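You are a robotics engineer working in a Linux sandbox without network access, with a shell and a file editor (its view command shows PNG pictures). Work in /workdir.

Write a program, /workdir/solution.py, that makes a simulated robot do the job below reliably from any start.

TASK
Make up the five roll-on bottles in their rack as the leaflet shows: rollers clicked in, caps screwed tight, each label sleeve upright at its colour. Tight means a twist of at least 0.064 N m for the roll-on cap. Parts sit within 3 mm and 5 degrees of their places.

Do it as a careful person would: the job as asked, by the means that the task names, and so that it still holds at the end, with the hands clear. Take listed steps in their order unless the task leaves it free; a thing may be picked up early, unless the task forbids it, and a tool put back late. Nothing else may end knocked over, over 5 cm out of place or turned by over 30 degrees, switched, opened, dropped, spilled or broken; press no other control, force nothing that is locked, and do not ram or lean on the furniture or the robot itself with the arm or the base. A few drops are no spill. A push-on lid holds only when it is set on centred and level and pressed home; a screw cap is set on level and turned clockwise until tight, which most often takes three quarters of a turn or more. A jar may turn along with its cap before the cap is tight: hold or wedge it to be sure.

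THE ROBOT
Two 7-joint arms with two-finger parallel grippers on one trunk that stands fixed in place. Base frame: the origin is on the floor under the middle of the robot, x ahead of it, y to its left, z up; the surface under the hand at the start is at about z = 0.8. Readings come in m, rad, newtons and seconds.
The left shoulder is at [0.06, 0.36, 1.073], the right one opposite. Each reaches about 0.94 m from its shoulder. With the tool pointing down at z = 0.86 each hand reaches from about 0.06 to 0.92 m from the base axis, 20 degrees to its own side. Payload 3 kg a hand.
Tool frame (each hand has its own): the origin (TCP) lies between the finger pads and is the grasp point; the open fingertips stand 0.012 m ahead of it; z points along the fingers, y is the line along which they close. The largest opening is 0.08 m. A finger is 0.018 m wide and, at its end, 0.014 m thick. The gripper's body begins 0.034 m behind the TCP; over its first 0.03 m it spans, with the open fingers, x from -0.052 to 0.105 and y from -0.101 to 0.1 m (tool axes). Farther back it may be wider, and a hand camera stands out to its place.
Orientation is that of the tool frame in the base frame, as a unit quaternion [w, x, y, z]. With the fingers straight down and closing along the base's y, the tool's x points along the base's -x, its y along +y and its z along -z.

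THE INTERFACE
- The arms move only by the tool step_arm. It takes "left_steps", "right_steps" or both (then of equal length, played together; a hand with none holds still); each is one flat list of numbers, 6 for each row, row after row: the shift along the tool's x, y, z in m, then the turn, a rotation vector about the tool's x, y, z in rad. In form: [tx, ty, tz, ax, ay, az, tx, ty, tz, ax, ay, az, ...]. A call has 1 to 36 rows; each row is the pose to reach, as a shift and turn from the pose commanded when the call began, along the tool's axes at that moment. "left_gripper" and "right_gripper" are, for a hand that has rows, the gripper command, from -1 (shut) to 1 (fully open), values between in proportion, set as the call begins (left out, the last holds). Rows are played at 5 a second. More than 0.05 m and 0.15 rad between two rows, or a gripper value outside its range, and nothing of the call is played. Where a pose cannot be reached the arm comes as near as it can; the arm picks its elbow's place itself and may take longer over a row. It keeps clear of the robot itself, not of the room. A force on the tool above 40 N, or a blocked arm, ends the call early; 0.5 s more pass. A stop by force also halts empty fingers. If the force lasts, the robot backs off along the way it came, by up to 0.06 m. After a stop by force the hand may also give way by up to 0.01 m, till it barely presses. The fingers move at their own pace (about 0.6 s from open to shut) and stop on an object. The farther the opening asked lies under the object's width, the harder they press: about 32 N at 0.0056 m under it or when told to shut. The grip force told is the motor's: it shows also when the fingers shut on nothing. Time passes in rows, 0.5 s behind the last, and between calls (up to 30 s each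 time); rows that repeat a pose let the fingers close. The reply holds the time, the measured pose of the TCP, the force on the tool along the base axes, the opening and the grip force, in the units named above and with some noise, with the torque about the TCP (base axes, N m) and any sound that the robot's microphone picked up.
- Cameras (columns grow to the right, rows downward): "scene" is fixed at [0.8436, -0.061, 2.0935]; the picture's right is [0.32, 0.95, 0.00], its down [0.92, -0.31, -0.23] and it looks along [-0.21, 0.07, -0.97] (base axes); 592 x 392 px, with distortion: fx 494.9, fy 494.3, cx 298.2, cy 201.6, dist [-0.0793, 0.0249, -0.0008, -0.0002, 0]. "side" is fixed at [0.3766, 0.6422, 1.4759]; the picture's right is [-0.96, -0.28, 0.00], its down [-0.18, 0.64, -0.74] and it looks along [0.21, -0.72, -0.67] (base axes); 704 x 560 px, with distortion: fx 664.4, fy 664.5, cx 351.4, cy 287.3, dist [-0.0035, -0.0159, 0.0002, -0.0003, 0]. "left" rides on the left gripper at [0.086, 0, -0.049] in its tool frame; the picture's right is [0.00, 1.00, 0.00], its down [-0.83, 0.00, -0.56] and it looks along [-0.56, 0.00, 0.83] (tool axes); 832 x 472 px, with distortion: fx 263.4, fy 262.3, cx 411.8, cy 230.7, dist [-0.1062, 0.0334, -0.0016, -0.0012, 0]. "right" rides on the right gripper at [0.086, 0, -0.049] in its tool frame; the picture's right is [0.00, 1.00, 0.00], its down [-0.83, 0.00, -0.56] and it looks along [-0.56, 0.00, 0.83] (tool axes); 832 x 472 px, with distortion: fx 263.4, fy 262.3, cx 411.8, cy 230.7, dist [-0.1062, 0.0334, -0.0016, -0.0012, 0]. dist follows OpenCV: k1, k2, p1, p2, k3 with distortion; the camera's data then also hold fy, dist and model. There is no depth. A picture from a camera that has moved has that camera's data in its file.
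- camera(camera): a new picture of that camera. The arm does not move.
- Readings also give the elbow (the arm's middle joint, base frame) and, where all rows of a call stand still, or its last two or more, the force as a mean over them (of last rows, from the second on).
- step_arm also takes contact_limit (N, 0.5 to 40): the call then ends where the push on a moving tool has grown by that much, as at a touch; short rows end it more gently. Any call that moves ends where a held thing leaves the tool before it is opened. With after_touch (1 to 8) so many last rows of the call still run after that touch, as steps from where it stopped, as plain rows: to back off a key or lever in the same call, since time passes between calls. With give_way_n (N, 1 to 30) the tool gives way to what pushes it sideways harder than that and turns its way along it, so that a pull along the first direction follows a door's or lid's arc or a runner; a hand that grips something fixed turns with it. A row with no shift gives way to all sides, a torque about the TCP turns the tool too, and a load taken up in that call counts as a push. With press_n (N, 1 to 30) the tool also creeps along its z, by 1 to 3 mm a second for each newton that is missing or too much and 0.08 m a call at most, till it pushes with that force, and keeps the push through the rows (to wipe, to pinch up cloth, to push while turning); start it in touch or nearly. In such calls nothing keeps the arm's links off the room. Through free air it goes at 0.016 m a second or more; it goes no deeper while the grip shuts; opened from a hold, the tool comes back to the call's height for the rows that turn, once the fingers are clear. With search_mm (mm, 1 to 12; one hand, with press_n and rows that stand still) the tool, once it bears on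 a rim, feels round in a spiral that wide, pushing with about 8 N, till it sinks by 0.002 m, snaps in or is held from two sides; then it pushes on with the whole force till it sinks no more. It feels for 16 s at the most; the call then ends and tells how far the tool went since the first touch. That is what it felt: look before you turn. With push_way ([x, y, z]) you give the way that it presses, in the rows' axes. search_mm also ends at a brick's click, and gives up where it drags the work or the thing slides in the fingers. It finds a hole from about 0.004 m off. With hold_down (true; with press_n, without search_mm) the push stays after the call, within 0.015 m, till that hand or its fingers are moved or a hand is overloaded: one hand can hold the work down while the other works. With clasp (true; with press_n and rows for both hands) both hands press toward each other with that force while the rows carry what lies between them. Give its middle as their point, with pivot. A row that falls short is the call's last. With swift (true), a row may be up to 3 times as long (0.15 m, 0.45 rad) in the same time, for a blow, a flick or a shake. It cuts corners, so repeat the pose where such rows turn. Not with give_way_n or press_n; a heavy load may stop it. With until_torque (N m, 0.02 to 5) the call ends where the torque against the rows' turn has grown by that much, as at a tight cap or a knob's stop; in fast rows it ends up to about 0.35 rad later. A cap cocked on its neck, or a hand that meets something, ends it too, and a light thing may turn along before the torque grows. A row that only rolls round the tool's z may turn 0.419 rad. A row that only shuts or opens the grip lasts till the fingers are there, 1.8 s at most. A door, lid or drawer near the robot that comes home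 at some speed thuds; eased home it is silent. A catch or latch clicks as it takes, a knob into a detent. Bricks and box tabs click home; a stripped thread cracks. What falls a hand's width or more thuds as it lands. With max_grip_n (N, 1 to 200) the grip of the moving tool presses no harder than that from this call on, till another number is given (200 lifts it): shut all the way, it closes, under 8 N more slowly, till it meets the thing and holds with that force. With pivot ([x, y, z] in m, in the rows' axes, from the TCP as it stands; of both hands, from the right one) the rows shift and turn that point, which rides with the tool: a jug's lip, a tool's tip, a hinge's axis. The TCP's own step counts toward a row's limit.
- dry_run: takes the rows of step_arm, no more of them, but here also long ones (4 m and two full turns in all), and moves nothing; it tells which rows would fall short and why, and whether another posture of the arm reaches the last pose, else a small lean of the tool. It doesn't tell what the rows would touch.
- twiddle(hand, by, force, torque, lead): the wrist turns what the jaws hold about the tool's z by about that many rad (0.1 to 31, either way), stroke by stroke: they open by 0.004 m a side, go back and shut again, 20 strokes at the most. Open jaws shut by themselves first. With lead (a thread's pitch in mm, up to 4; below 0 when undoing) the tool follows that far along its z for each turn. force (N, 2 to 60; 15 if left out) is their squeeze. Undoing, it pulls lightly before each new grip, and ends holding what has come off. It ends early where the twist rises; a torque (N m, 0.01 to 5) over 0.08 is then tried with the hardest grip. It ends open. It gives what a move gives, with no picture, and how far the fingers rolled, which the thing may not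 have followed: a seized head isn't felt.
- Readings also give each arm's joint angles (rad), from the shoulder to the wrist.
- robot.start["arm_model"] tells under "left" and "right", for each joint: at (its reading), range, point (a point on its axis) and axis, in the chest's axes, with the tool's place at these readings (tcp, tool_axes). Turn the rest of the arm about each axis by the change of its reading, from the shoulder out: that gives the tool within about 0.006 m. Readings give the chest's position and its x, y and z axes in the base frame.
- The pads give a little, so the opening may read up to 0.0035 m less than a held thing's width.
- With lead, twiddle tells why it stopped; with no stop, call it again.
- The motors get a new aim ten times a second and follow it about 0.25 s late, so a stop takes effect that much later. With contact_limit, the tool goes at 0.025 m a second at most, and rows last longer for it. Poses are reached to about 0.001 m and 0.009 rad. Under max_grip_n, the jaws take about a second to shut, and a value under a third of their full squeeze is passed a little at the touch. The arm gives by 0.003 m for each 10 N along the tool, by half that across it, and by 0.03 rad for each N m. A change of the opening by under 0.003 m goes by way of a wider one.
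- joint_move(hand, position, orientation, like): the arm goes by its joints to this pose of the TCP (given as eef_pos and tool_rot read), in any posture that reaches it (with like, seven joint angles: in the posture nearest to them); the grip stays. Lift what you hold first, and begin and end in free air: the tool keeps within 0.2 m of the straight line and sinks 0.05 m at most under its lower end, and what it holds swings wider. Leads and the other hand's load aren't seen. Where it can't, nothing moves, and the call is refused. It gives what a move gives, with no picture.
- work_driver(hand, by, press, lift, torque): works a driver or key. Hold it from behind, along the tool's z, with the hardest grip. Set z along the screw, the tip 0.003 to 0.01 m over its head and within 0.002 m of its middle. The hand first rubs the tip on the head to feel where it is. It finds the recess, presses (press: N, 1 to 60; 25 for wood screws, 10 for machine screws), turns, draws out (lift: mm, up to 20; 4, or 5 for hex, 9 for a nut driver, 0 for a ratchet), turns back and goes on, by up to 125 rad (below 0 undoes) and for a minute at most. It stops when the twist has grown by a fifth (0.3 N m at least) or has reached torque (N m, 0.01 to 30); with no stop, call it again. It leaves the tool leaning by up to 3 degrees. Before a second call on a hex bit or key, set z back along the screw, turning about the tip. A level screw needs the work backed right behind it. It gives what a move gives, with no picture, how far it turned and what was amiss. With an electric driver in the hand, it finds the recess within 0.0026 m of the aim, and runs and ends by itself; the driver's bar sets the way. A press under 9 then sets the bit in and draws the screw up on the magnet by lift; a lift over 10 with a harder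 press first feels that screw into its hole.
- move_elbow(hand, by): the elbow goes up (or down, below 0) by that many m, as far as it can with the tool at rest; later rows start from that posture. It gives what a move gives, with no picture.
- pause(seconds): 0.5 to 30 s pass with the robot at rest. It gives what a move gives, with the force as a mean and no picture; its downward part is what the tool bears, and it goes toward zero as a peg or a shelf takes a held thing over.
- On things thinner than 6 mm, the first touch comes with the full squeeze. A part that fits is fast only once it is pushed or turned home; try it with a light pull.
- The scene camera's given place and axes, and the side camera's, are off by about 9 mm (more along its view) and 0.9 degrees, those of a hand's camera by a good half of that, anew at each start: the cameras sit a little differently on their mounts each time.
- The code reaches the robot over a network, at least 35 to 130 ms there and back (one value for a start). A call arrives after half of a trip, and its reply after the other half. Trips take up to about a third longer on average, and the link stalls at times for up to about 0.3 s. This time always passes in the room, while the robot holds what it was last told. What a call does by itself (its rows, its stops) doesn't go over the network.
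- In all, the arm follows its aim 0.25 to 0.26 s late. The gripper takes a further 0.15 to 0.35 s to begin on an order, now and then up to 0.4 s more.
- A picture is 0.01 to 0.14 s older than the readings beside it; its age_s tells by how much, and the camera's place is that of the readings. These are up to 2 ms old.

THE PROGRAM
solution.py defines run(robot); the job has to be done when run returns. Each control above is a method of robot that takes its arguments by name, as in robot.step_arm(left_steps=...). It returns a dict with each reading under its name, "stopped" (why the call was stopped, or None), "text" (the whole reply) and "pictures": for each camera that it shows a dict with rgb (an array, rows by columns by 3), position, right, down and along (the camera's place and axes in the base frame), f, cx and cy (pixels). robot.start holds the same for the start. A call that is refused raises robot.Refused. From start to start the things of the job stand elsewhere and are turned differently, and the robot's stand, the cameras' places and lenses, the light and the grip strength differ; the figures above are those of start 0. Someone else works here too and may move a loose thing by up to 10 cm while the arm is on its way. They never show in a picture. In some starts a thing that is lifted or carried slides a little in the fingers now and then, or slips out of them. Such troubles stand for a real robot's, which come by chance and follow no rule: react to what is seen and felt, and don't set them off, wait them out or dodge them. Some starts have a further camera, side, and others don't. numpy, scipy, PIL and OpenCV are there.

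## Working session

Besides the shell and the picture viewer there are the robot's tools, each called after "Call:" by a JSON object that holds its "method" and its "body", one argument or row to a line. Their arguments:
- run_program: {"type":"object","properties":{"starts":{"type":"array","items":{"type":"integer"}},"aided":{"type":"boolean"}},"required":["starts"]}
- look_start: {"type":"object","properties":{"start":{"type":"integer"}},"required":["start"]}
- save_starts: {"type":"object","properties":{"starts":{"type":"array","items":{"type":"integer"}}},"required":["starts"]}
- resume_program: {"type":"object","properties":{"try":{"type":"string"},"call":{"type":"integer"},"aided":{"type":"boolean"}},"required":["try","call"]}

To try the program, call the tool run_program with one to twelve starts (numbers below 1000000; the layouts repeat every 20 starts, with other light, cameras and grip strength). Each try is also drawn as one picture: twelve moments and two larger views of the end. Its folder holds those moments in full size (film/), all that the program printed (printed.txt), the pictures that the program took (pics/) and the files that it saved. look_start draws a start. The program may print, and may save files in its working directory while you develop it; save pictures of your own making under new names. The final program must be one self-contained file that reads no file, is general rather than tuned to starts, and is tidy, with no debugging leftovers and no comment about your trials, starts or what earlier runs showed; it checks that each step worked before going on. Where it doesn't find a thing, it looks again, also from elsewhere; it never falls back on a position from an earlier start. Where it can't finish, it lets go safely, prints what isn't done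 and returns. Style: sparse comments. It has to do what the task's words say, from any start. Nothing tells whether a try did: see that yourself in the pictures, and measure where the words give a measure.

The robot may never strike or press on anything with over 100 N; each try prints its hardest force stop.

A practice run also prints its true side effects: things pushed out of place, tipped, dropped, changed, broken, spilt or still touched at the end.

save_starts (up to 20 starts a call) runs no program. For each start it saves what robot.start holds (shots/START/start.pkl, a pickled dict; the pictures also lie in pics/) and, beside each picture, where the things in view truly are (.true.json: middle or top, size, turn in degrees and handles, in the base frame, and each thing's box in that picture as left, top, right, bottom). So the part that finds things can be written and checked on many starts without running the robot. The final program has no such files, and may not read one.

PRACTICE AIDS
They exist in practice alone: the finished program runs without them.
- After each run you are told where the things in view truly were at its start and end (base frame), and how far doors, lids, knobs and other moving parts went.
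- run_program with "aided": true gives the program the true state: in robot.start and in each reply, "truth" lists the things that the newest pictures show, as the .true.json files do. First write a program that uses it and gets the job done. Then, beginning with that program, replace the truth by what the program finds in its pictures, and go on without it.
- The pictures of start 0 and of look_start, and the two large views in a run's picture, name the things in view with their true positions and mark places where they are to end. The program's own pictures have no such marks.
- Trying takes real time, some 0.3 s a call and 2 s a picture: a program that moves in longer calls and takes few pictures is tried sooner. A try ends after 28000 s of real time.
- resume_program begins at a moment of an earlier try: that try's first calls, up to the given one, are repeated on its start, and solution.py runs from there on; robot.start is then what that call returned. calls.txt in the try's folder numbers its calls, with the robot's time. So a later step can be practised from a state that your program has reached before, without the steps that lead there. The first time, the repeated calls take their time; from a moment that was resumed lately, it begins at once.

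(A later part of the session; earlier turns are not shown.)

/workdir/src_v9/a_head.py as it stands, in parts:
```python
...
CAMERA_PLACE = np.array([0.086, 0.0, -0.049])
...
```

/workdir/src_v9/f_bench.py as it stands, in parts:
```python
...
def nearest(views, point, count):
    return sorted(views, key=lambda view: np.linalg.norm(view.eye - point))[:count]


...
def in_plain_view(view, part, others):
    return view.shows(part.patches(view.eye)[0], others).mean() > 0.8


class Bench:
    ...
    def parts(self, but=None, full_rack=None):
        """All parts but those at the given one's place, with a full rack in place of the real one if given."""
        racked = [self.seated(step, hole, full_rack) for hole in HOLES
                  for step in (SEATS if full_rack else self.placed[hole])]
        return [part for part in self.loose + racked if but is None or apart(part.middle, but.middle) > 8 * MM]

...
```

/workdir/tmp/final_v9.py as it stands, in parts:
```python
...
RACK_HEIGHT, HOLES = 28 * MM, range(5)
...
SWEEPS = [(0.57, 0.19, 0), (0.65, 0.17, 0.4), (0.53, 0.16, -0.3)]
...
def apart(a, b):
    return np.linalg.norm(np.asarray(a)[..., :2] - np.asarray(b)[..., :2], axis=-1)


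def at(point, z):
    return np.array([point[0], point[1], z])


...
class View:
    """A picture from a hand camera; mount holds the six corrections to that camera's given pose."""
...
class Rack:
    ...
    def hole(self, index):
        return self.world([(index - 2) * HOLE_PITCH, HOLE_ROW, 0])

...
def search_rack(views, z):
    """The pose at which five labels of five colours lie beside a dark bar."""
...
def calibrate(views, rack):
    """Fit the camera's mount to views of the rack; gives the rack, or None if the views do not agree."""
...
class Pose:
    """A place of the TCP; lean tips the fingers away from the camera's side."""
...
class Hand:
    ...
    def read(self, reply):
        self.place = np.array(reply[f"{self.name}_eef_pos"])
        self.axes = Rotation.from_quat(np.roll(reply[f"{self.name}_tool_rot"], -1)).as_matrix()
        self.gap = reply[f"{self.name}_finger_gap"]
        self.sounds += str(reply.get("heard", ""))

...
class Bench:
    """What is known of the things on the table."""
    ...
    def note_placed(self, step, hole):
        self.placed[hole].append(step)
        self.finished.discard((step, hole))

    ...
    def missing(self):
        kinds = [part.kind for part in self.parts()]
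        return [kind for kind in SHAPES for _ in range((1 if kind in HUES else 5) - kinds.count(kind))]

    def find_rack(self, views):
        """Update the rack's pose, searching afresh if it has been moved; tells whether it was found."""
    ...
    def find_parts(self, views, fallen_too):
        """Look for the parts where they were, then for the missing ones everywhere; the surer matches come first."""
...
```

```bash
cd /workdir && sed -n 830,1060p solution.py; ls *.py tmp/*.py
```

```text
        ways = [(heading, wrap(slant - np.pi / 2)), (heading + np.pi, wrap(slant + np.pi / 2))]
    poses = [Pose(goal.foot, yaw, lean) for yaw, lean in ways if abs(lean) < 1]
    return [pose.shifted(-pose.axes @ load.foot) for pose in poses]


@dataclass
class Leaflet:
    foot: np.ndarray
    yaw: float

    def surface(self, half_width, height, step):
        y, z, _ = grid((-half_width, 0), (half_width, height), step, 0).reshape(-1, 3).T
        return self.foot[..., None, :] + np.c_[z * LEAFLET_SLOPE, y, z] @ spin(self.yaw).T

    def distance(self, point):
        return (self.foot - point) @ spin(self.yaw)[:, 0]

    def covers(self, points):
        local = (points - self.foot) @ spin(self.yaw)
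        return (local[..., 0] > -5 * MM) & (abs(local[..., 1]) < LEAFLET_HALF_WIDTH)


def fit_leaflet(views, rack):
    """The leaning plane behind the rack on which the views show the same print."""
    feet = rack.top - UP * RACK_HEIGHT + np.outer(np.arange(0.035, 0.2, 1.5 * MM), [1, 0, 0])
    fits = []
    for yaw in np.radians(np.arange(-4, 5)):
        points = Leaflet(feet, yaw).surface(0.17, 0.2, 0.008)
        seen = np.array([view.shows(points) for view in views])
        detail = np.array([view.sample("detail", view.project(points)) for view in views]) * seen
        energy = (detail ** 2).sum(0)
        match = (detail.sum(0) ** 2 - energy).sum(1) / ((energy * (seen.sum(0) - 1)).sum(1) + 1e-6)
        fits.append((match.max(), Leaflet(feet[match.argmax()], yaw)))
    return max(fits, key=lambda fit: fit[0])[1]


def nearest(views, point, count):
    return sorted(views, key=lambda view: np.linalg.norm(view.eye - point))[:count]


def best_first(fits):
    return sorted(fits, key=lambda fit: -fit[1])


def in_plain_view(view, part, others):
    return view.shows(part.patches(view.eye)[0], others).mean() > 0.8


class Bench:
    """What is known of the things on the table."""

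    def __init__(self, rack, views):
        self.rack, self.table = rack, rack.top[2] - RACK_HEIGHT
        self.colours, self.leaflet = label_colours(views, rack), fit_leaflet(views, rack)
        self.placed, self.finished, self.deferred = [[] for _ in HOLES], set(), set()
        self.strayed, self.prints, self.backdrop, self.hideouts = set(), {}, [], []
        self.loose, self.bumps, self.clutter, self.ground = [], [], np.zeros((0, 3)), np.zeros((0, 3))

    def seated(self, step, hole, rack=None):
        foot = at((rack or self.rack).hole(hole), self.table + SEATS[step])
        return Part(self.colours[hole] if step == "sleeve" else step, foot)

    def parts(self, but=None, full_rack=None):
        """All parts but those at the given one's place, with a full rack in place of the real one if given."""
        racked = [self.seated(step, hole, full_rack) for hole in HOLES
                  for step in (SEATS if full_rack else self.placed[hole])]
        return [part for part in self.loose + racked if but is None or apart(part.middle, but.middle) > 8 * MM]

    def obstacles(self, but=None, full_rack=None):
        rack = full_rack or self.rack
        fixed = [rack.surface(), rack.rim(), self.leaflet.surface(LEAFLET_HALF_WIDTH, 0.3, 0.012), self.clutter]
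        return np.vstack(fixed + self.bumps + [part.surface() for part in self.parts(but, full_rack)])

    def hides(self, eye, part):
        return any(other.hides(eye, part.surface()).mean() > 0.3 for other in self.parts(part))

    def note_placed(self, step, hole):
        self.placed[hole].append(step)
        self.finished.discard((step, hole))

    def to_do(self):
        return [(step, hole) for step, hole in product(SEATS, HOLES) if hole not in self.deferred
                and (step not in self.placed[hole] or (step, hole) not in self.finished)]

    def seat_match(self, views, step, hole):
        """How well the views show the part in its seat; NaN if they do not show the seat."""
        seat = self.seated(step, hole)
        others = self.parts(seat)
        views = nearest([view for view in views if in_plain_view(view, seat, others)], seat.foot, 3)
        return fit_part(views, seat, FREEDOM[:2], others)[1] * colour_match(views, seat, others)[0] if views else np.nan

    def missing(self):
        kinds = [part.kind for part in self.parts()]
        return [kind for kind in SHAPES for _ in range((1 if kind in HUES else 5) - kinds.count(kind))]

    def find_rack(self, views):
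        """Update the rack's pose, searching afresh if it has been moved; tells whether it was found."""
        def fitted(guess):
            fits = (fit_rack(view, guess, self.parts()) for view in nearest(views, guess.top, 3)) if guess else ()
            return next(filter(None, fits), None)

        rack = fitted(self.rack) or fitted(search_rack(views, self.rack.top[2]))
        self.rack = rack or self.rack
        return rack is not None

    def review_rack(self, views):
        """Note parts that have left the rack, and missing ones that have fallen into their seat."""
        for hole, steps in enumerate(self.placed):
            while steps and self.seat_match(views, steps[-1], hole) < 0.17:
                steps.pop()
            for step in list(SEATS)[len(steps):][:1]:
                if self.seated(step, hole).kind in self.missing() and self.seat_match(views, step, hole) > 0.5:
                    self.note_placed(step, hole)

    def find_parts(self, views, fallen_too):
        """Look for the parts where they were, then for the missing ones everywhere; the surer matches come first."""
        spots = grid((0.4, -0.6), (0.92, 0.62), 4 * MM, self.table).reshape(-1, 3)
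        spots = spots[(self.rack.distance(spots) > 4 * MM) & ~self.leaflet.covers(spots)]
        shown = [part for part in self.loose if any(in_plain_view(view, part, self.parts(part)) for view in views)]
        lying = [part for part in shown if not part.standing]
        self.loose = [part for part in self.loose if part not in shown]
        for least_old, least_new in ((0.7, 0.85), (0.6, 0.7)):
            self.add_parts(views, [part for part in shown if part.standing and self.has_place_for(part)], least_old)
            self.strayed.update(self.missing() if fallen_too else ())
            self.hideouts = [part for part in self.loose
                             if part.kind in HUES and "roller" in self.missing() and holds_roller(views, part)]
            self.add_parts(views, [*lying, *self.guess_parts(views, spots, fallen_too)], least_new)
        self.add_parts(views, [part for part in shown if self.has_place_for(part)], 0.5)
        if not fallen_too or "cap" not in self.missing():
            self.find_clutter(views, spots)
        self.backdrop = self.backdrop or [view.without(part.surface() for part in self.loose) for view in views]

    def find_clutter(self, views, spots):
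        for height in (CLUTTER_HEIGHT, 2 * MM):
            spots = spots[mean_likeness(views, "grey", spots[:, None] + UP * height, self.parts()) > 0.7]
        tops = spots + UP * CLUTTER_HEIGHT
        for part in self.loose:
            tops = tops[part.distance(tops) > 6 * MM]
        self.clutter = (tops + grid((-3 * MM, -3 * MM), (3 * MM, 3 * MM), 6 * MM, 0)[:, :, None]).reshape(-1, 3)

    def guess_parts(self, views, spots, fallen_too):
        for kind, count in Counter(self.missing()).items():
            yield from candidates(views, kind, spots, [UP], 4 + 2 * count, self.parts())
            if fallen_too:
                known = [part.surface() for part in self.parts()]
                bare = spots[cKDTree(self.clutter).query(spots)[0] > CLUTTER_HEIGHT + MM]
                yield from candidates([view.without(known + [self.rack.body()]) for view in views], kind, bare,
                                      HEADINGS, 30, backdrop=self.backdrop)
                for axes in ([UP], HEADINGS):
                    yield from candidates([view.without(known) for view in views], kind, self.rack.surface(), axes, 20)

    def refit(self, views, part, match):
        """Fit a part afresh, either way round, for as long as its match improves."""
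        fits = [locate(nearest(views, part.foot, 4), way, self.parts()) for way in (part, part.reversed())]
        found, better = best_first((way, fit * (0.8 + 0.2 * self.has_place_for(way))) for way, fit in fits)[0]
        return self.refit(views, found, better) if better > match + 0.02 else (part, match)

    def add_parts(self, views, guesses, least):
        fits = best_first(locate(nearest(views, part.foot, 4), part, self.parts(), count=1) for part in guesses)
        unsure = [part for part, match in fits if (not part.standing or part.kind in self.strayed & {"cap"})
                  and match > 0.4 and sum(in_plain_view(view, part, ()) for view in views) > 1]
        fits = [fit for fit in fits if fit[0].standing] + [self.refit(views, part, 0) for part in unsure[:8]]
        for part, match in sorted(fits, key=lambda fit: max(apart(fit[0].foot, self.rack.top), NEAR_RACK) - fit[1]):
            if match > 0.45 and part.kind in self.missing() and self.has_place_for(part):
                if part.standing:
                    part, match = locate(nearest(views, part.foot, 4), part, self.parts(), 3 * MM, 1)
                if match > least + 0.04 * (not part.standing):
                    self.loose.append(part.reversed() if self.is_reversed(views, part) else part)

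    def has_place_for(self, part):
        clear = part.middle[2] > self.rack.top[2] or self.rack.distance(part.middle) > part.shape.radius - 3 * MM
        return clear and not any(other.overlaps(part) for other in self.parts())

    def is_reversed(self, views, part):
        """Tell the ends of a strayed cap apart by its hollow, and those of a sleeve by its print."""
        def evidence(way):
            if part.kind == "cap":
                return sum(closedness(view, way, others) for view in views)
            side_on = [view for view in views if abs(unit(view.eye - way.middle) @ way.axis) < 0.9]
            clear = nearest([view for view in side_on if in_plain_view(view, part, others)], way.middle, 4)
            return sum(resemblance(lettering(view, way), self.prints[way.kind]) for view in clear) / 10

        others, in_doubt = self.parts(part), part.kind in self.strayed & {"cap", *self.prints}
        return in_doubt and evidence(part.reversed()) > evidence(part) + (0.04 if part.standing else 0.01)

    def disturbed(self, view, near):
        """Whether a part that should be in plain view has gone from its place."""
        for part in self.loose:
            others = self.parts(part)
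            if apart(part.foot, near) < 0.17 and in_plain_view(view, part, others):
                if colour_match([view], part, others)[0] < 0.1:
                    return True
        return False

    def free_spots(self, near):
        """Empty places on the stretch of table where things stand or have stood, the roomiest and nearest first."""
        ground = np.vstack([self.ground, self.rack.surface()] + [part.surface() for part in self.loose])
        hull = cv2.convexHull(ground[:, :2].astype(np.float32))
        spots = grid(ground.min(0), ground.max(0), 0.01, self.table).reshape(-1, 3)
        spots = spots[[cv2.pointPolygonTest(hull, tuple(spot[:2]), True) > 0.01 for spot in spots]]
        room = cKDTree(self.obstacles()[:, :2]).query(spots[:, :2])[0]
        worth = np.minimum(room, 0.04) - 0.05 * apart(spots, near)
        return [spots[k] for k in np.argsort(-worth) if room[k] > 0.02]


def grasp_of(kind, slant=0.0, height=None, contact=(0, 0, 0)):
    """A part in the tool frame, slanted against the fingers, with the given height of it at the contact point."""
    axis = np.array([-np.sin(slant), 0, -np.cos(slant)])
    return Part(kind, np.array(contact) * MM - axis * (height or SHAPES[kind].grip), axis)


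def grasps_for(part):
    """The ways to hold a part, best first. Only the first one for a fallen part can give it a quarter turn."""
    kind, shape = part.kind, part.shape
    righting = grasp_of(kind, 0.63, 0.72 * shape.height, (-5.5, 0, 8.2))
    if part.upright:
        return [grasp_of(kind, slant) for slant in SLANTS] + [grasp_of(kind, 0, shape.grip + 6 * MM)]
    if part.standing:
        return [load.reversed() for load in [righting] + grasps_for(part.reversed())]
    across = [grasp_of(kind, side * np.pi / 2 + slant, share * shape.height, (0, 0, 8))
              for share, slant, side in product((0.53, 0.8, 0.25), LOW_SLANTS, (1, -1))]
    by_ends = [Part(kind, np.array([x, 0, 8]) * MM - axis * shape.height / 2, axis)
               for x, axis in product((0, 5.5, -5.5), np.outer((1, -1), [0.0, 1, 0]))]
    return [righting] + across + by_ends


class Job:
    def __init__(self, robot):
        self.hands = [Hand(robot, "left"), Hand(robot, "right")]
        self.active, self.bench = self.hands[0], None
        self.surveys, self.just_surveyed, self.upset = -1, True, False
ba0.py
base.py
build.py
capangle.py
dev.py
ds.py
ed.py
ends.py
exp.py
geo.py
layouts.py
lint.py
mont.py
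plansim.py
rackfit0.py
rackfit1.py
seq.py
slide2.py
slides.py
solution.py
t_det.py
t_drop.py
t_fallen.py
t_find.py
t_label.py
t_lost.py
t_plan.py
t_plan2.py
t_rack.py
tmp/a.py
tmp/dead.py
tmp/e1.py
tmp/e2.py
tmp/e3.py
tmp/e4.py
tmp/e5.py
tmp/e6.py
tmp/e7.py
tmp/e8.py
tmp/e9.py
tmp/edit1.py
tmp/edit2.py
tmp/edit3.py
tmp/edit4.py
tmp/final_024.py
tmp/final_033.py
tmp/final_v9.py
tmp/q.py
tmp/q10.py
tmp/q2.py
tmp/q3.py
tmp/q4.py
tmp/q5.py
tmp/q6.py
tmp/q7.py
tmp/q8.py
tmp/q9.py
tmp/sheet.py
tmp/t.py
tmp/t2.py
tmp/t3.py
tmp/t4.py
wedge.py
wstat.py
```

```bash
cd /workdir && cat t_lost.py; echo ------; sed -n 75,190p solution.py; cat runs/040_start235/pics/106_left.json
```

```text
exec(open('ds.py').read())
import sys
DEV.quiet=True
def surveys(run):
    P,S=runlog(run)
    ends=sorted({(n,p) for n,p,w,a in events(run,'found')})
    return P,S,[(n,P[p-7:p+1]) for n,p in ends if p>22]
if len(sys.argv)>1:
  for arg in sys.argv[1:]:
    run,k=arg.split(':');P,S,U=surveys(run)
    for n,V in U[-int(k):]:
        b=state_at(S,n);before=b.missing();got=[];DEV.log=lambda *a: got.append(a);t0=time.time()
        b.find_rack(V);b.find_parts(V,True)
        print(run,n,'before',before,'after',b.missing(),'%.0fs'%(time.time()-t0),[(p.kind,(p.middle*1e3).round(),p.axis.round(1),b.inset([p.middle]).round(3),max(round(float(g[-1]),2) for g in got if g[0]=='found' and apart(g[2]*MM,p.middle)<.04 and g[1]==p.kind)) for p in b.loose if not p.standing],flush=True)
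        for v in V: v.maps={}
------
    return np.array([point[0], point[1], z])


def grid(low, high, step, z):
    x, y = np.meshgrid(np.arange(low[0], high[0] + 1e-9, step), np.arange(low[1], high[1] + 1e-9, step),
                       indexing="ij")
    return np.dstack([x, y, np.full(x.shape, z)])


class View:
    """A picture from a hand camera; mount holds the six corrections to that camera's given pose."""

    def __init__(self, picture, offset, mount, gap):
        self.rgb = np.ascontiguousarray(picture["rgb"], np.uint8)
        self.focal = np.array([picture["f"], picture.get("fy", picture["f"])])
        self.middle = np.array([picture["cx"], picture["cy"]])
        self.dist = np.array(picture.get("dist", np.zeros(5)), float)
        u, _, vt = np.linalg.svd(np.array([picture["right"], picture["down"], picture["along"]]).T)
        self.given = np.array(picture["position"]) + offset, u @ vt
        self.mount, self.gap = mount, gap
        self.maps = {}

    def pose(self, mount=None):
        mount = self.mount if mount is None else mount
        place, axes = self.given
        return place + axes @ mount[:3], axes @ turned(mount[3:])

    @property
    def eye(self):
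        return self.pose()[0]

    def project(self, points, mount=None):
        place, axes = self.pose(mount)
        local = (points - place) @ axes
        depth = np.maximum(local[..., 2], 1e-3)
        x, y = local[..., 0] / depth, local[..., 1] / depth
        k1, k2, p1, p2, k3 = self.dist
        r = np.minimum(x * x + y * y, 5.0)
        gain = 1 + r * (k1 + r * (k2 + r * k3))
        bent = [x * gain + 2 * p1 * x * y + p2 * (r + 2 * x * x), y * gain + p1 * (r + 2 * y * y) + 2 * p2 * x * y]
        return np.stack(bent, -1) * self.focal + self.middle

    def sample(self, name, pixels):
        if name not in self.maps:
            self.maps[name] = self.draw(name)
        flat = np.clip(pixels, -9, 9999).reshape(-1, 2).astype(np.float32)
        block = np.pad(flat, ((0, 1024 - len(flat) % 1024), (0, 0))).reshape(-1, 1024, 2)
        image = self.maps[name]
        values = cv2.remap(image, block, None, cv2.INTER_CUBIC if name == "rgb" else cv2.INTER_LINEAR)
        values = values.reshape(-1, *image.shape[2:])[:len(flat)].reshape(*pixels.shape[:-1], *image.shape[2:])
        return values / np.float32(1 if name == "rgb" else 255)

    def draw(self, name):
        if name == "rgb":
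            return self.rgb
        if name == "detail":
            shade = 255 * np.log(self.rgb.mean(2, dtype=np.float32) + 20)
            return cv2.GaussianBlur(shade, (0, 0), 1.5) - cv2.GaussianBlur(shade, (0, 0), 8)
        return (255 * (self.free_of_gripper() if name == "free" else likeness(self.rgb, name))).astype(np.uint8)

    def free_of_gripper(self):
        place, axes = self.given
        tool = axes @ CAMERA_AXES.T
        mask = np.zeros(self.rgb.shape[:2], np.float32)
        palm = self.project(place + tool @ ([0.022, 0, -0.032] - CAMERA_PLACE))
        mask[4:min(int(palm[1]), len(mask) - 4), 4:-4] = 1
        tip, root = [(2, 14), (17, 14), (2, -10), (21, -10)], [(3, -8), (21, -5), (33, -20), (33, -40), (8, -40)]
        for side, section in product((-1, 1), (tip, root)):
            corners = np.array([[x, side * (self.gap / 2 / MM + y), z] for y, z in section for x in (-12, 12)]) * MM
            hull = cv2.convexHull(self.project(place + (corners - CAMERA_PLACE) @ tool.T).round().astype(np.int32))
            cv2.fillConvexPoly(mask, hull, 0)
        return mask

    def without(self, things):
        """This view with the given things, each a set of points, blanked out."""
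        view = copy(self)
        view.maps = {"free": self.draw("free")}
        for points in things:
            cv2.fillConvexPoly(view.maps["free"], cv2.convexHull(self.project(points).round().astype(np.int32)), 0)
        view.maps["free"] = cv2.erode(view.maps["free"], None, iterations=2)
        return view

    def shows(self, points, parts=()):
        """Which points lie in the picture, hidden neither by the gripper nor by the given parts."""
        seen = self.sample("free", self.project(points)) > 0.5
        for part in parts:
            seen &= ~part.hides(self.eye, points)
        return seen

    def across(self, points, tangents, outward):
        """Pixels of contour points and the outward normals of the contour there."""
        pixels = self.project(points)
        along = unit(self.project(points + tangents * 1e-4) - pixels)
        normals = np.stack([-along[..., 1], along[..., 0]], -1)
        sign = ((self.project(points + outward * 1e-4) - pixels) * normals).sum(-1, keepdims=True)
        return pixels, np.where(sign < 0, -normals, normals)

    def edges(self, pixels, normals, reach, brighter=False):
        """The strongest nearby edge along each normal: its pixel and whether there is one."""
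        steps = np.arange(-reach - 2, reach + 2.01, 0.25)
        colours = self.sample("rgb", pixels[:, None] + steps[:, None] * normals[:, None])
        slope = gaussian_filter1d(colours, 2.5, axis=1, order=1) * 4
        strength = slope.mean(2) if brighter else np.sqrt((slope ** 2).mean(2))
        inner = strength[:, 8:-8]
        peaks = (inner >= strength[:, 7:-9]) & (inner >= strength[:, 9:-7])
        best = (inner * peaks * np.exp(-(steps[8:-8] / reach) ** 2)).argmax(1) + 8
        before, peak, after = (strength[np.arange(len(best)), best + k] for k in (-1, 0, 1))
        shift = steps[best] + 0.25 * np.clip(0.5 * (before - after) / (before - 2 * peak + after - 1e-6), -1, 1)
        return pixels + shift[:, None] * normals, (peak > 2.5) & (peak >= before) & (peak >= after)


def likeness(rgb, name):
    """How much each pixel looks like the named material, from 0 to 1."""
    hue, saturation, value = cv2.split(cv2.cvtColor(rgb.astype(np.float32) / 255, cv2.COLOR_RGB2HSV))

    def relative(channel):
{"position": [0.4502, 0.3744, 1.0043], "right": [0.2939, 0.9559, 0.0059], "down": [0.7878, -0.2458, 0.5647], "along": [0.5412, -0.1613, -0.8253], "f": 263.4, "cx": 411.8, "cy": 230.7, "fy": 262.3, "dist": [-0.1062, 0.0334, -0.0016, -0.0012, 0], "model": "radial", "age_s": 0.112}
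```

```bash
cd /workdir && cat > tmp/replay.py <<'E'
import sys,glob,json,time,pickle,os
import numpy as np,cv2
exec(open(os.environ.get('SOL','/workdir/tmp/final_v9.py')).read())
def pics(d):
    out=[]
    for f in sorted(glob.glob(f'/workdir/runs/{d}/pics/*.png'),key=lambda x:int(x.split('/')[-1].split('_')[0])):
        n,h=f.split('/')[-1][:-4].split('_')
        if int(n)>0: out.append((int(n),h,f))
    return out
def load(f):
    j=json.load(open(f[:-4]+'.json')); j['rgb']=cv2.imread(f)[...,::-1]; return j
class Replay:
    def __init__(s,d):
        s.P=P=pics(d)
        r0=next(i for i,p in enumerate(P) if p[1]=='right')
        s.first=r0-8; k=s.first//8
        s.mount={h:np.zeros(6) for h in('left','right')};s.off={}
        x,z,yaw=SWEEPS[k%3]
        for h,i,side in(('left',r0-8,1),('right',r0,-1)):
            s.off[h]=np.mean([Pose(np.array([x,side*y,.8+z]),side*yaw).eye-load(P[i+m][2])['position'] for m,y in enumerate((.35,.21,.07))],0)
        views=[];cl=[];height=None
        for i in(r0-8,r0):
            V=[s.view(j,0.08) for j in range(i,i+8)]
            rack=search_rack(V[:3],.828);rack=Rack(at(rack.top,.828),rack.yaw)
            rack=calibrate(V[3:]+V[2:3],rack);views+=V[:3];cl+=V[3:]
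        s.b=Bench(rack,cl);s.b.find_parts(views,False);s.next=r0+8
    def view(s,i,gap=.08):
        n,h,f=s.P[i];return View(load(f),s.off[h],s.mount[h],gap)
    def views(s,a,b): return [s.view(i) for i,p in enumerate(s.P) if a<=p[0]<=b]
    def show(s,kind=None):
        print('missing',s.b.missing(),[(p.kind,*(p.middle*1e3).round().astype(int).tolist(),'' if p.standing else 'LYING') for p in s.b.loose if kind in(None,p.kind)])
E
cat > tmp/q.py <<'E'
exec(open('/workdir/tmp/replay.py').read())
R=Replay('040_start235');R.show();b=R.b
print('leaflet',b.leaflet, 'rack',b.rack)
for xy,hole in(((.705,.273),None),):
    p=min(b.loose,key=lambda p:apart(p.foot,np.array([*xy,0])));b.loose.remove(p)
h=max(HOLES,key=lambda h:b.rack.hole(h)[1]);b.note_placed('bottle',h)
V=R.views(106,123)
_l=locate
def locate(views,part,*a,**k):
    r=_l(views,part,*a,**k)
    if r[1]>.5 and part.kind=='roller': print('   ',(r[0].middle*1e3).round(),r[0].axis.round(1),round(r[1],2))
    return r
b.find_rack(V);b.find_parts(V,True);R.show()
ims=[cv2.rotate(v.rgb[...,::-1],cv2.ROTATE_180) for v in (V[2],V[3],V[6],V[7])]
cv2.imwrite('/workdir/tmp/sheet.png',np.vstack([np.hstack(ims[:2]),np.hstack(ims[2:])]))
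E
time python - < tmp/q.py
```

```text
missing ['cap', 'purple', 'yellow'] [('bottle', 541, 226, 834, ''), ('green', 626, 212, 813, ''), ('bottle', 520, 167, 834, ''), ('cap', 632, -343, 816, ''), ('bottle', 556, 319, 834, ''), ('roller', 603, -193, 812, ''), ('roller', 592, -109, 812, ''), ('cap', 609, -258, 816, ''), ('roller', 587, 93, 812, ''), ('bottle', 630, 148, 834, ''), ('blue', 645, 83, 813, ''), ('cap', 740, -203, 816, ''), ('bottle', 703, 272, 834, ''), ('cap', 558, -214, 816, ''), ('roller', 677, -280, 812, ''), ('pink', 622, 23, 813, ''), ('roller', 463, 308, 812, '')]
leaflet Leaflet(foot=array([0.79008118, 0.04137187, 0.8       ]), yaw=np.float64(0.0)) rack Rack(top=array([0.72808118, 0.04137187, 0.828     ]), yaw=np.float64(1.6425965685106614))
    [ 604. -193.  812.] [0. 0. 1.] 0.81
    [ 593. -109.  812.] [0. 0. 1.] 0.88
    [587.  92. 812.] [0. 0. 1.] 0.94
    [ 677. -279.  812.] [0. 0. 1.] 0.55
    [587.  92. 812.] [0. 0. 1.] 0.93
    [ 593. -109.  812.] [0. 0. 1.] 0.87
    [ 604. -193.  812.] [0. 0. 1.] 0.81
    [ 677. -279.  812.] [0. 0. 1.] 0.57
    [509.  65. 812.] [0. 0. 1.] 0.74
    [ 677. -279.  812.] [0. 0. 1.] 0.57
    [511.  70. 808.] [0.1 1.  0. ] 0.57
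    [509.  65. 808.] [ 0.1 -1.   0. ] 0.66
    [ 678. -282.  808.] [-0.5  0.9  0. ] 0.54
    [812. 366. 808.] [0.9 0.5 0. ] 0.51
    [512.  67. 808.] [-0.9 -0.5  0. ] 0.57
    [512.  67. 808.] [0.9 0.5 0. ] 0.57
    [893. 366. 808.] [ 1.  -0.1  0. ] 0.52
    [770. -71. 840.] [0. 0. 1.] 0.53
    [766. -53. 836.] [-0.5  0.9  0. ] 0.5
    [738. 148. 836.] [ 1.  -0.2  0. ] 0.6
    [776.  -2. 836.] [-0.8 -0.7  0. ] 0.5
    [753. -40. 836.] [ 1.  -0.1  0. ] 0.55
    [764. -65. 836.] [-0.8 -0.7  0. ] 0.57
    [750. -36. 836.] [-1.  -0.2  0. ] 0.52
    [771. -27. 836.] [ 0.9 -0.4  0. ] 0.6
    [509.  65. 808.] [ 0.1 -1.   0. ] 0.66
    [509.  65. 808.] [-0.1  1.   0. ] 0.77
    [510.  65. 808.] [-0.1  1.   0. ] 0.57
    [510.  65. 808.] [ 0. -1.  0.] 0.74
    [771. -27. 836.] [ 0.9 -0.4  0. ] 0.61
    [771. -27. 836.] [ 0.9 -0.3  0. ] 0.56
    [736. 154. 836.] [ 0.8 -0.6  0. ] 0.81
    [736. 155. 836.] [ 0.8 -0.6  0. ] 0.77
    [735. 160. 836.] [-0.8  0.7  0. ] 0.81
    [512.  68. 808.] [0.8 0.6 0. ] 0.62
    [512.  67. 808.] [-0.9 -0.5  0. ] 0.57
    [512.  67. 808.] [0.9 0.5 0. ] 0.6
    [511.  68. 808.] [-0.6 -0.8  0. ] 0.81
    [511.  67. 808.] [-0.6 -0.8  0. ] 0.67
    [507.  61. 808.] [0.5 0.9 0. ] 0.76
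    [511.  70. 808.] [0. 1. 0.] 0.67
    [511.  70. 808.] [-0.2 -1.   0. ] 0.68
    [510.  70. 808.] [-0.3 -1.   0. ] 0.59
    [509.  65. 808.] [-0.  1.  0.] 0.81
    [510.  65. 808.] [-0.1  1.   0. ] 0.57
    [510.  65. 808.] [ 0. -1.  0.] 0.75
    [763. -65. 836.] [-0.7 -0.7  0. ] 0.61
    [762. -65. 836.] [-0.7 -0.8  0. ] 0.57
    [762. -64. 836.] [0.6 0.8 0. ] 0.52
    [511.  68. 808.] [-0.6 -0.8  0. ] 0.8
    [512.  68. 808.] [0.8 0.6 0. ] 0.64
    [511.  67. 808.] [-0.6 -0.8  0. ] 0.69
    [513.  67. 808.] [0.7 0.7 0. ] 0.65
    [509.  65. 812.] [0. 0. 1.] 0.72
    [ 677. -279.  812.] [0. 0. 1.] 0.58
    [734. 152. 840.] [0. 0. 1.] 0.66
    [ 677. -279.  812.] [0. 0. 1.] 0.55
    [ 677. -279.  812.] [0. 0. 1.] 0.57
    [509.  65. 812.] [0. 0. 1.] 0.74
    [ 677. -279.  812.] [0. 0. 1.] 0.57
    [511.  70. 808.] [0.1 1.  0. ] 0.57
    [509.  65. 808.] [ 0.1 -1.   0. ] 0.66
    [ 678. -282.  808.] [-0.5  0.9  0. ] 0.54
    [812. 366. 808.] [0.9 0.5 0. ] 0.51
    [512.  67. 808.] [-0.9 -0.5  0. ] 0.57
    [512.  67. 808.] [0.9 0.5 0. ] 0.57
    [893. 366. 808.] [ 1.  -0.1  0. ] 0.52
    [770. -71. 840.] [0. 0. 1.] 0.53
    [766. -53. 836.] [-0.5  0.9  0. ] 0.5
    [738. 148. 836.] [ 1.  -0.2  0. ] 0.6
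    [776.  -2. 836.] [-0.8 -0.7  0. ] 0.5
    [753. -40. 836.] [ 1.  -0.1  0. ] 0.55
    [764. -65. 836.] [-0.8 -0.7  0. ] 0.57
    [750. -36. 836.] [-1.  -0.2  0. ] 0.52
    [771. -27. 836.] [ 0.9 -0.4  0. ] 0.6
    [509.  65. 808.] [ 0.1 -1.   0. ] 0.66
    [509.  65. 808.] [-0.1  1.   0. ] 0.77
    [510.  65. 808.] [-0.1  1.   0. ] 0.57
    [510.  65. 808.] [ 0. -1.  0.] 0.74
    [771. -27. 836.] [ 0.9 -0.4  0. ] 0.61
    [771. -27. 836.] [ 0.9 -0.3  0. ] 0.56
    [736. 154. 836.] [ 0.8 -0.6  0. ] 0.81
    [736. 155. 836.] [ 0.8 -0.6  0. ] 0.77
    [735. 160. 836.] [-0.8  0.7  0. ] 0.81
    [512.  68. 808.] [0.8 0.6 0. ] 0.62
    [512.  67. 808.] [-0.9 -0.5  0. ] 0.57
    [512.  67. 808.] [0.9 0.5 0. ] 0.6
    [511.  68. 808.] [-0.6 -0.8  0. ] 0.81
    [511.  67. 808.] [-0.6 -0.8  0. ] 0.67
    [507.  61. 808.] [0.5 0.9 0. ] 0.76
    [511.  70. 808.] [0. 1. 0.] 0.67
    [511.  70. 808.] [-0.2 -1.   0. ] 0.68
    [510.  70. 808.] [-0.3 -1.   0. ] 0.59
    [509.  65. 808.] [-0.  1.  0.] 0.81
    [510.  65. 808.] [-0.1  1.   0. ] 0.57
    [510.  65. 808.] [ 0. -1.  0.] 0.75
    [763. -65. 836.] [-0.7 -0.7  0. ] 0.61
    [762. -65. 836.] [-0.7 -0.8  0. ] 0.57
    [762. -64. 836.] [0.6 0.8 0. ] 0.52
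    [511.  68. 808.] [-0.6 -0.8  0. ] 0.8
    [512.  68. 808.] [0.8 0.6 0. ] 0.64
    [511.  67. 808.] [-0.6 -0.8  0. ] 0.69
    [513.  67. 808.] [0.7 0.7 0. ] 0.65
    [ 677. -279.  812.] [0. 0. 1.] 0.55
missing ['yellow'] [('bottle', 521, 167, 834, ''), ('bottle', 541, 225, 834, ''), ('roller', 587, 92, 812, ''), ('cap', 741, -203, 816, ''), ('roller', 593, -109, 812, ''), ('green', 625, 212, 813, ''), ('blue', 644, 83, 813, ''), ('bottle', 630, 148, 834, ''), ('roller', 604, -193, 812, ''), ('pink', 620, 23, 813, ''), ('cap', 631, -342, 816, ''), ('cap', 609, -259, 816, ''), ('bottle', 556, 319, 834, ''), ('cap', 559, -214, 816, ''), ('roller', 736, 154, 836, 'LYING'), ('roller', 511, 68, 808, 'LYING'), ('purple', 633, -54, 813, ''), ('cap', 700, -146, 816, '')]
real	1m52.783s
user	1m53.444s
sys	0m1.393s
```

View /workdir/tmp/sheet.png

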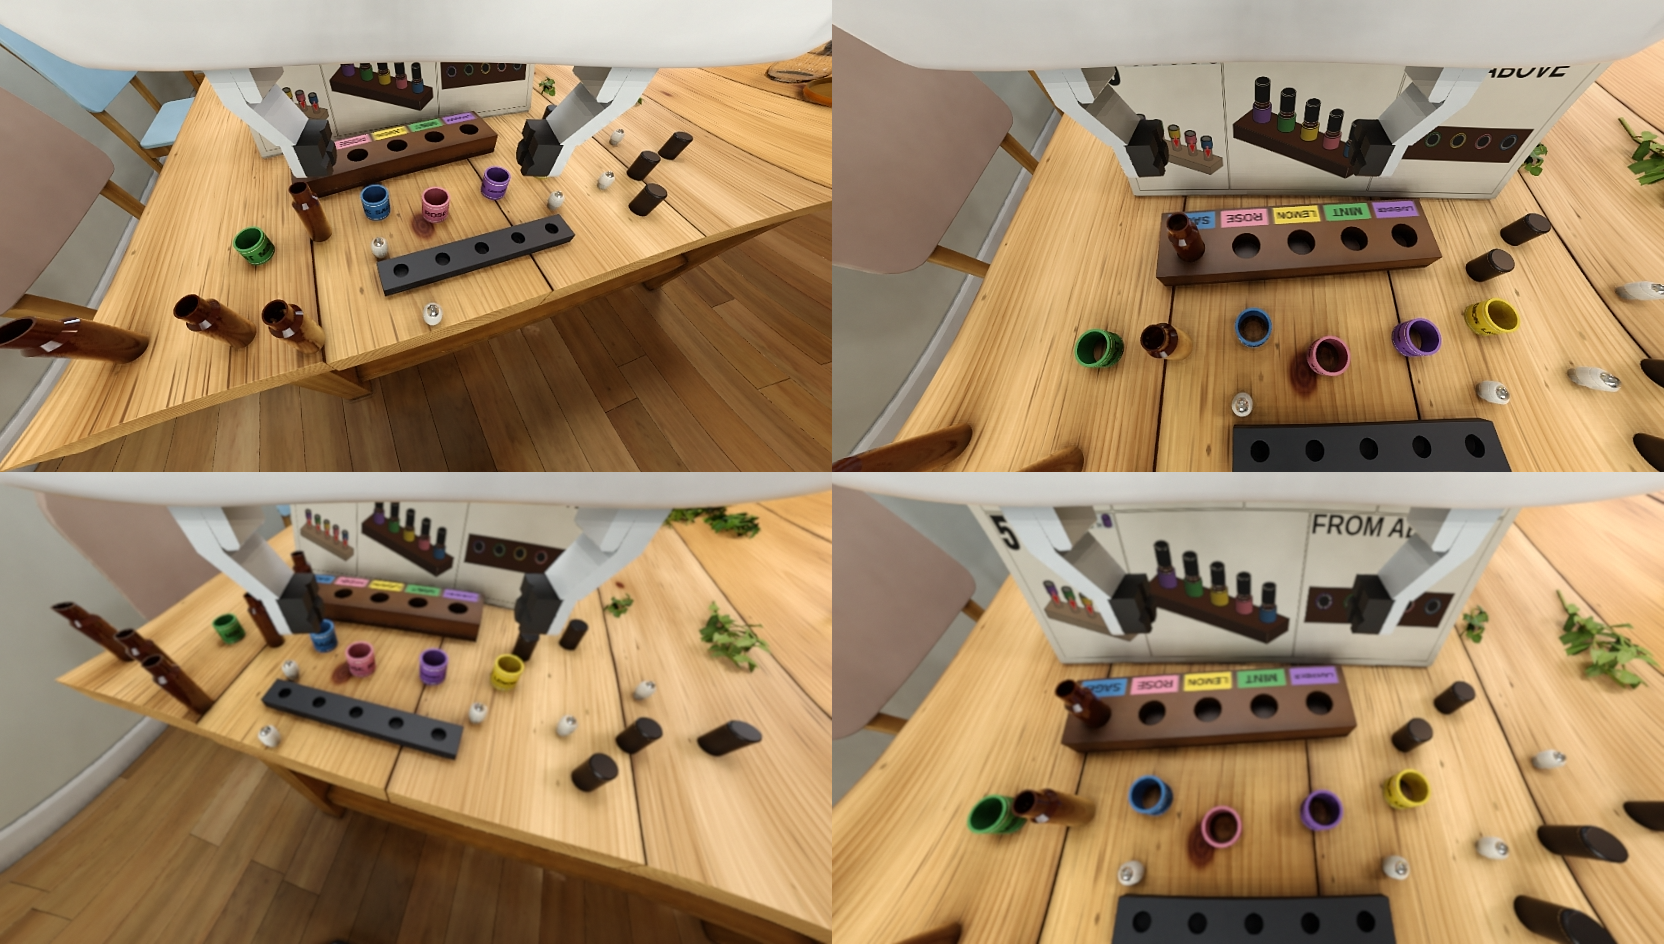

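Call:
{"method": "save_starts", "body": {
  "starts": [220,224,227,229,233,235,237,239]
}}

```text
shots/220: start.pkl, pics/000_scene.true.json, pics/000_right.true.json, pics/000_left.true.json, pics/000_side.true.json
shots/224: start.pkl, pics/000_scene.true.json, pics/000_right.true.json, pics/000_left.true.json, pics/000_side.true.json
shots/227: start.pkl, pics/000_scene.true.json, pics/000_right.true.json, pics/000_left.true.json, pics/000_side.true.json
shots/229: start.pkl, pics/000_scene.true.json, pics/000_right.true.json, pics/000_left.true.json, pics/000_side.true.json
shots/233: start.pkl, pics/000_scene.true.json, pics/000_right.true.json, pics/000_left.true.json, pics/000_side.true.json
shots/235: start.pkl, pics/000_scene.true.json, pics/000_right.true.json, pics/000_left.true.json, pics/000_side.true.json
shots/237: start.pkl, pics/000_scene.true.json, pics/000_right.true.json, pics/000_left.true.json, pics/000_side.true.json
shots/239: start.pkl, pics/000_scene.true.json, pics/000_right.true.json, pics/000_left.true.json, pics/000_side.true.json
```

```bash
cd /workdir && python - <<'E'
s=open('tmp/replay.py').read()
old=s[s.index("            s.off[h]=np.mean"):s.index("        views=[];cl=[]")]
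new='''            st=pickle.load(open(f"/workdir/shots/{d.split('start')[1]}/start.pkl",'rb'))
            ax=Rotation.from_quat(np.roll(st[h+'_tool_rot'],-1)).as_matrix()
            s.off[h]=np.array(st[h+'_eef_pos'])+ax@CAMERA_PLACE-st['pictures'][h]['position']
'''
open('tmp/replay.py','w').write(s.replace(old,new))
E
cat > tmp/q.py <<'E'
exec(open('/workdir/tmp/replay.py').read())
R=Replay('040_start235');R.show();b=R.b
print('leaflet',b.leaflet, 'rack',b.rack,R.mount)
p=min(b.loose,key=lambda p:apart(p.foot,np.array([.705,.273,0])));b.loose.remove(p)
h=max(HOLES,key=lambda h:b.rack.hole(h)[1]);b.note_placed('bottle',h)
V=R.views(106,123)
for p in b.loose:
    f,m=locate(nearest(V,p.foot,4),p,b.parts(p),count=1)
    per=[]
    for v in V:
        if in_plain_view(v,p,b.parts(p)):
            f1,m1=locate([v],p,b.parts(p),count=1); per.append('%s %.2f'%(((f1.foot-f.foot)[:2]*1e3).round(1),m1))
        else: per.append('-')
    print(p.kind,(f.middle*1e3).round(),round(m,2),per)
E
time python - < tmp/q.py
```

```text
missing ['roller', 'cap', 'purple', 'yellow', 'pink', 'blue'] [('green', 626, 213, 813, ''), ('bottle', 542, 227, 834, ''), ('bottle', 520, 168, 834, ''), ('cap', 632, -343, 816, ''), ('bottle', 557, 320, 834, ''), ('roller', 587, 94, 812, ''), ('roller', 604, -193, 812, ''), ('cap', 609, -259, 816, ''), ('cap', 740, -203, 816, ''), ('roller', 592, -109, 812, ''), ('bottle', 631, 149, 834, ''), ('bottle', 703, 273, 834, ''), ('cap', 558, -214, 816, ''), ('roller', 677, -280, 812, '')]
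leaflet Leaflet(foot=array([0.79040552, 0.04105355, 0.8       ]), yaw=np.float64(0.0)) rack Rack(top=array([0.72840552, 0.04105355, 0.828     ]), yaw=np.float64(1.642528322769154)) {'left': array([ 0.00268816,  0.00150441, -0.01366415, -0.01322676,  0.00311211,
        0.00197528]), 'right': array([ 0.00086352,  0.00159577, -0.00685552,  0.00409833, -0.00563055,
       -0.0053876 ])}
green [625. 213. 813.] 0.92 ['[ 0.7 -0.5] 1.07', '[ 0.5 -0.2] 1.00', '[0.6 0.3] 1.06', '[-0.1  0. ] 1.20', '[1.6 6.4] 0.91', '[ 1.1 -0.9] 0.93', '[ 1.2 -0.3] 0.81', '-']
bottle [541. 226. 834.] 0.98 ['[ 0.5 -0.6] 0.80', '[-0.  -0.1] 1.04', '[0.1 0.5] 0.98', '-', '-', '-', '-', '-']
bottle [521. 168. 834.] 0.98 ['[-0.2 -0.3] 1.27', '[ 0.1 -0.2] 1.08', '[-0.2  0. ] 1.00', '-', '-', '[2.1 1.2] 0.89', '[1. 0.] 1.07', '-']
cap [ 632. -342.  816.] 0.79 ['-', '[-2.  -0.7] 1.05', '[-1.4 -1.4] 1.13', '-', '[-0.7  0.1] 1.11', '[ 0.8 -0.7] 1.03', '[ 1.2 -1.3] 1.08', '-']
bottle [557. 320. 834.] 0.78 ['[ 0.7 -0.6] 1.02', '[0.3 0.1] 1.09', '[-0.1  0.8] 0.97', '-', '-', '-', '-', '-']
roller [587.  93. 812.] 0.87 ['[ 1.2 -1.3] 1.07', '[-0.7 -0.6] 0.97', '[-0.   0.4] 1.07', '[-0.3  0. ] 1.30', '[1.5 5.5] 1.12', '[1.6 0.4] 0.85', '[2.  0.7] 0.90', '[2.3 0.5] 1.30']
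roller [ 605. -194.  812.] 0.8 ['[-2.7  0.7] 1.09', '[-3.   0.1] 1.16', '[-2.4 -0.2] 1.07', '[-3.5  1.1] 1.14', '[-2.4  1.2] 1.05', '[-1.1 -0.1] 1.05', '[-1.2 -0.5] 0.91', '[ 0.1 -0.2] 1.10']
cap [ 610. -259.  816.] 0.75 ['[-2.8  2.3] 1.16', '[-2.8  0.1] 1.11', '[-2.2 -0.6] 1.10', '-', '[-1.3  1.2] 0.97', '[-0.4  0.2] 1.06', '[-0.1 -0.2] 1.03', '[ 0.5 -0.6] 0.99']
cap [ 741. -203.  816.] 0.86 ['[-2.5 -0.6] 0.95', '-', '-', '[-3.5 -0.2] 1.06', '[-1.6  1. ] 1.06', '[-0.5 -0. ] 1.05', '-', '[ 0.4 -0.3] 1.08']
roller [ 593. -109.  812.] 0.79 ['[-2.5  0.6] 1.14', '[-2.8 -0.3] 1.13', '[-2.5 -0.1] 1.05', '[-2.9  0.6] 1.07', '[-1.2  1.8] 1.04', '[-0.3  0.1] 1.07', '[ 0.7 -0.3] 0.87', '[ 0.2 -0.3] 0.95']
bottle [630. 149. 834.] 0.81 ['-', '[ 0.5 -0.3] 1.15', '[0.7 0.2] 0.78', '[3.4 7.4] 0.77', '[1.7 5. ] 0.96', '[ 1.5 -0.8] 1.16', '-', '[3.4 0.6] 0.83']
cap [ 559. -214.  816.] 0.73 ['-', '[-2.7  0.2] 1.13', '[-2.3 -0.4] 1.17', '-', '[-1.4  1.1] 1.01', '[-0.1  0. ] 1.09', '[-0.1 -0.3] 1.09', '[ 0.3 -0.5] 0.86']
roller [ 678. -279.  812.] 0.56 ['[-2.6 -0.2] 1.19', '[-3.  -1.1] 1.19', '-', '-', '[-0.5  5.1] 0.74', '[-0.1  0.2] 0.56', '[-0.6 -0.6] 0.85', '[ 0.8 -1.4] 1.03']
real	0m25.900s
user	0m26.728s
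sys	0m0.564s
```

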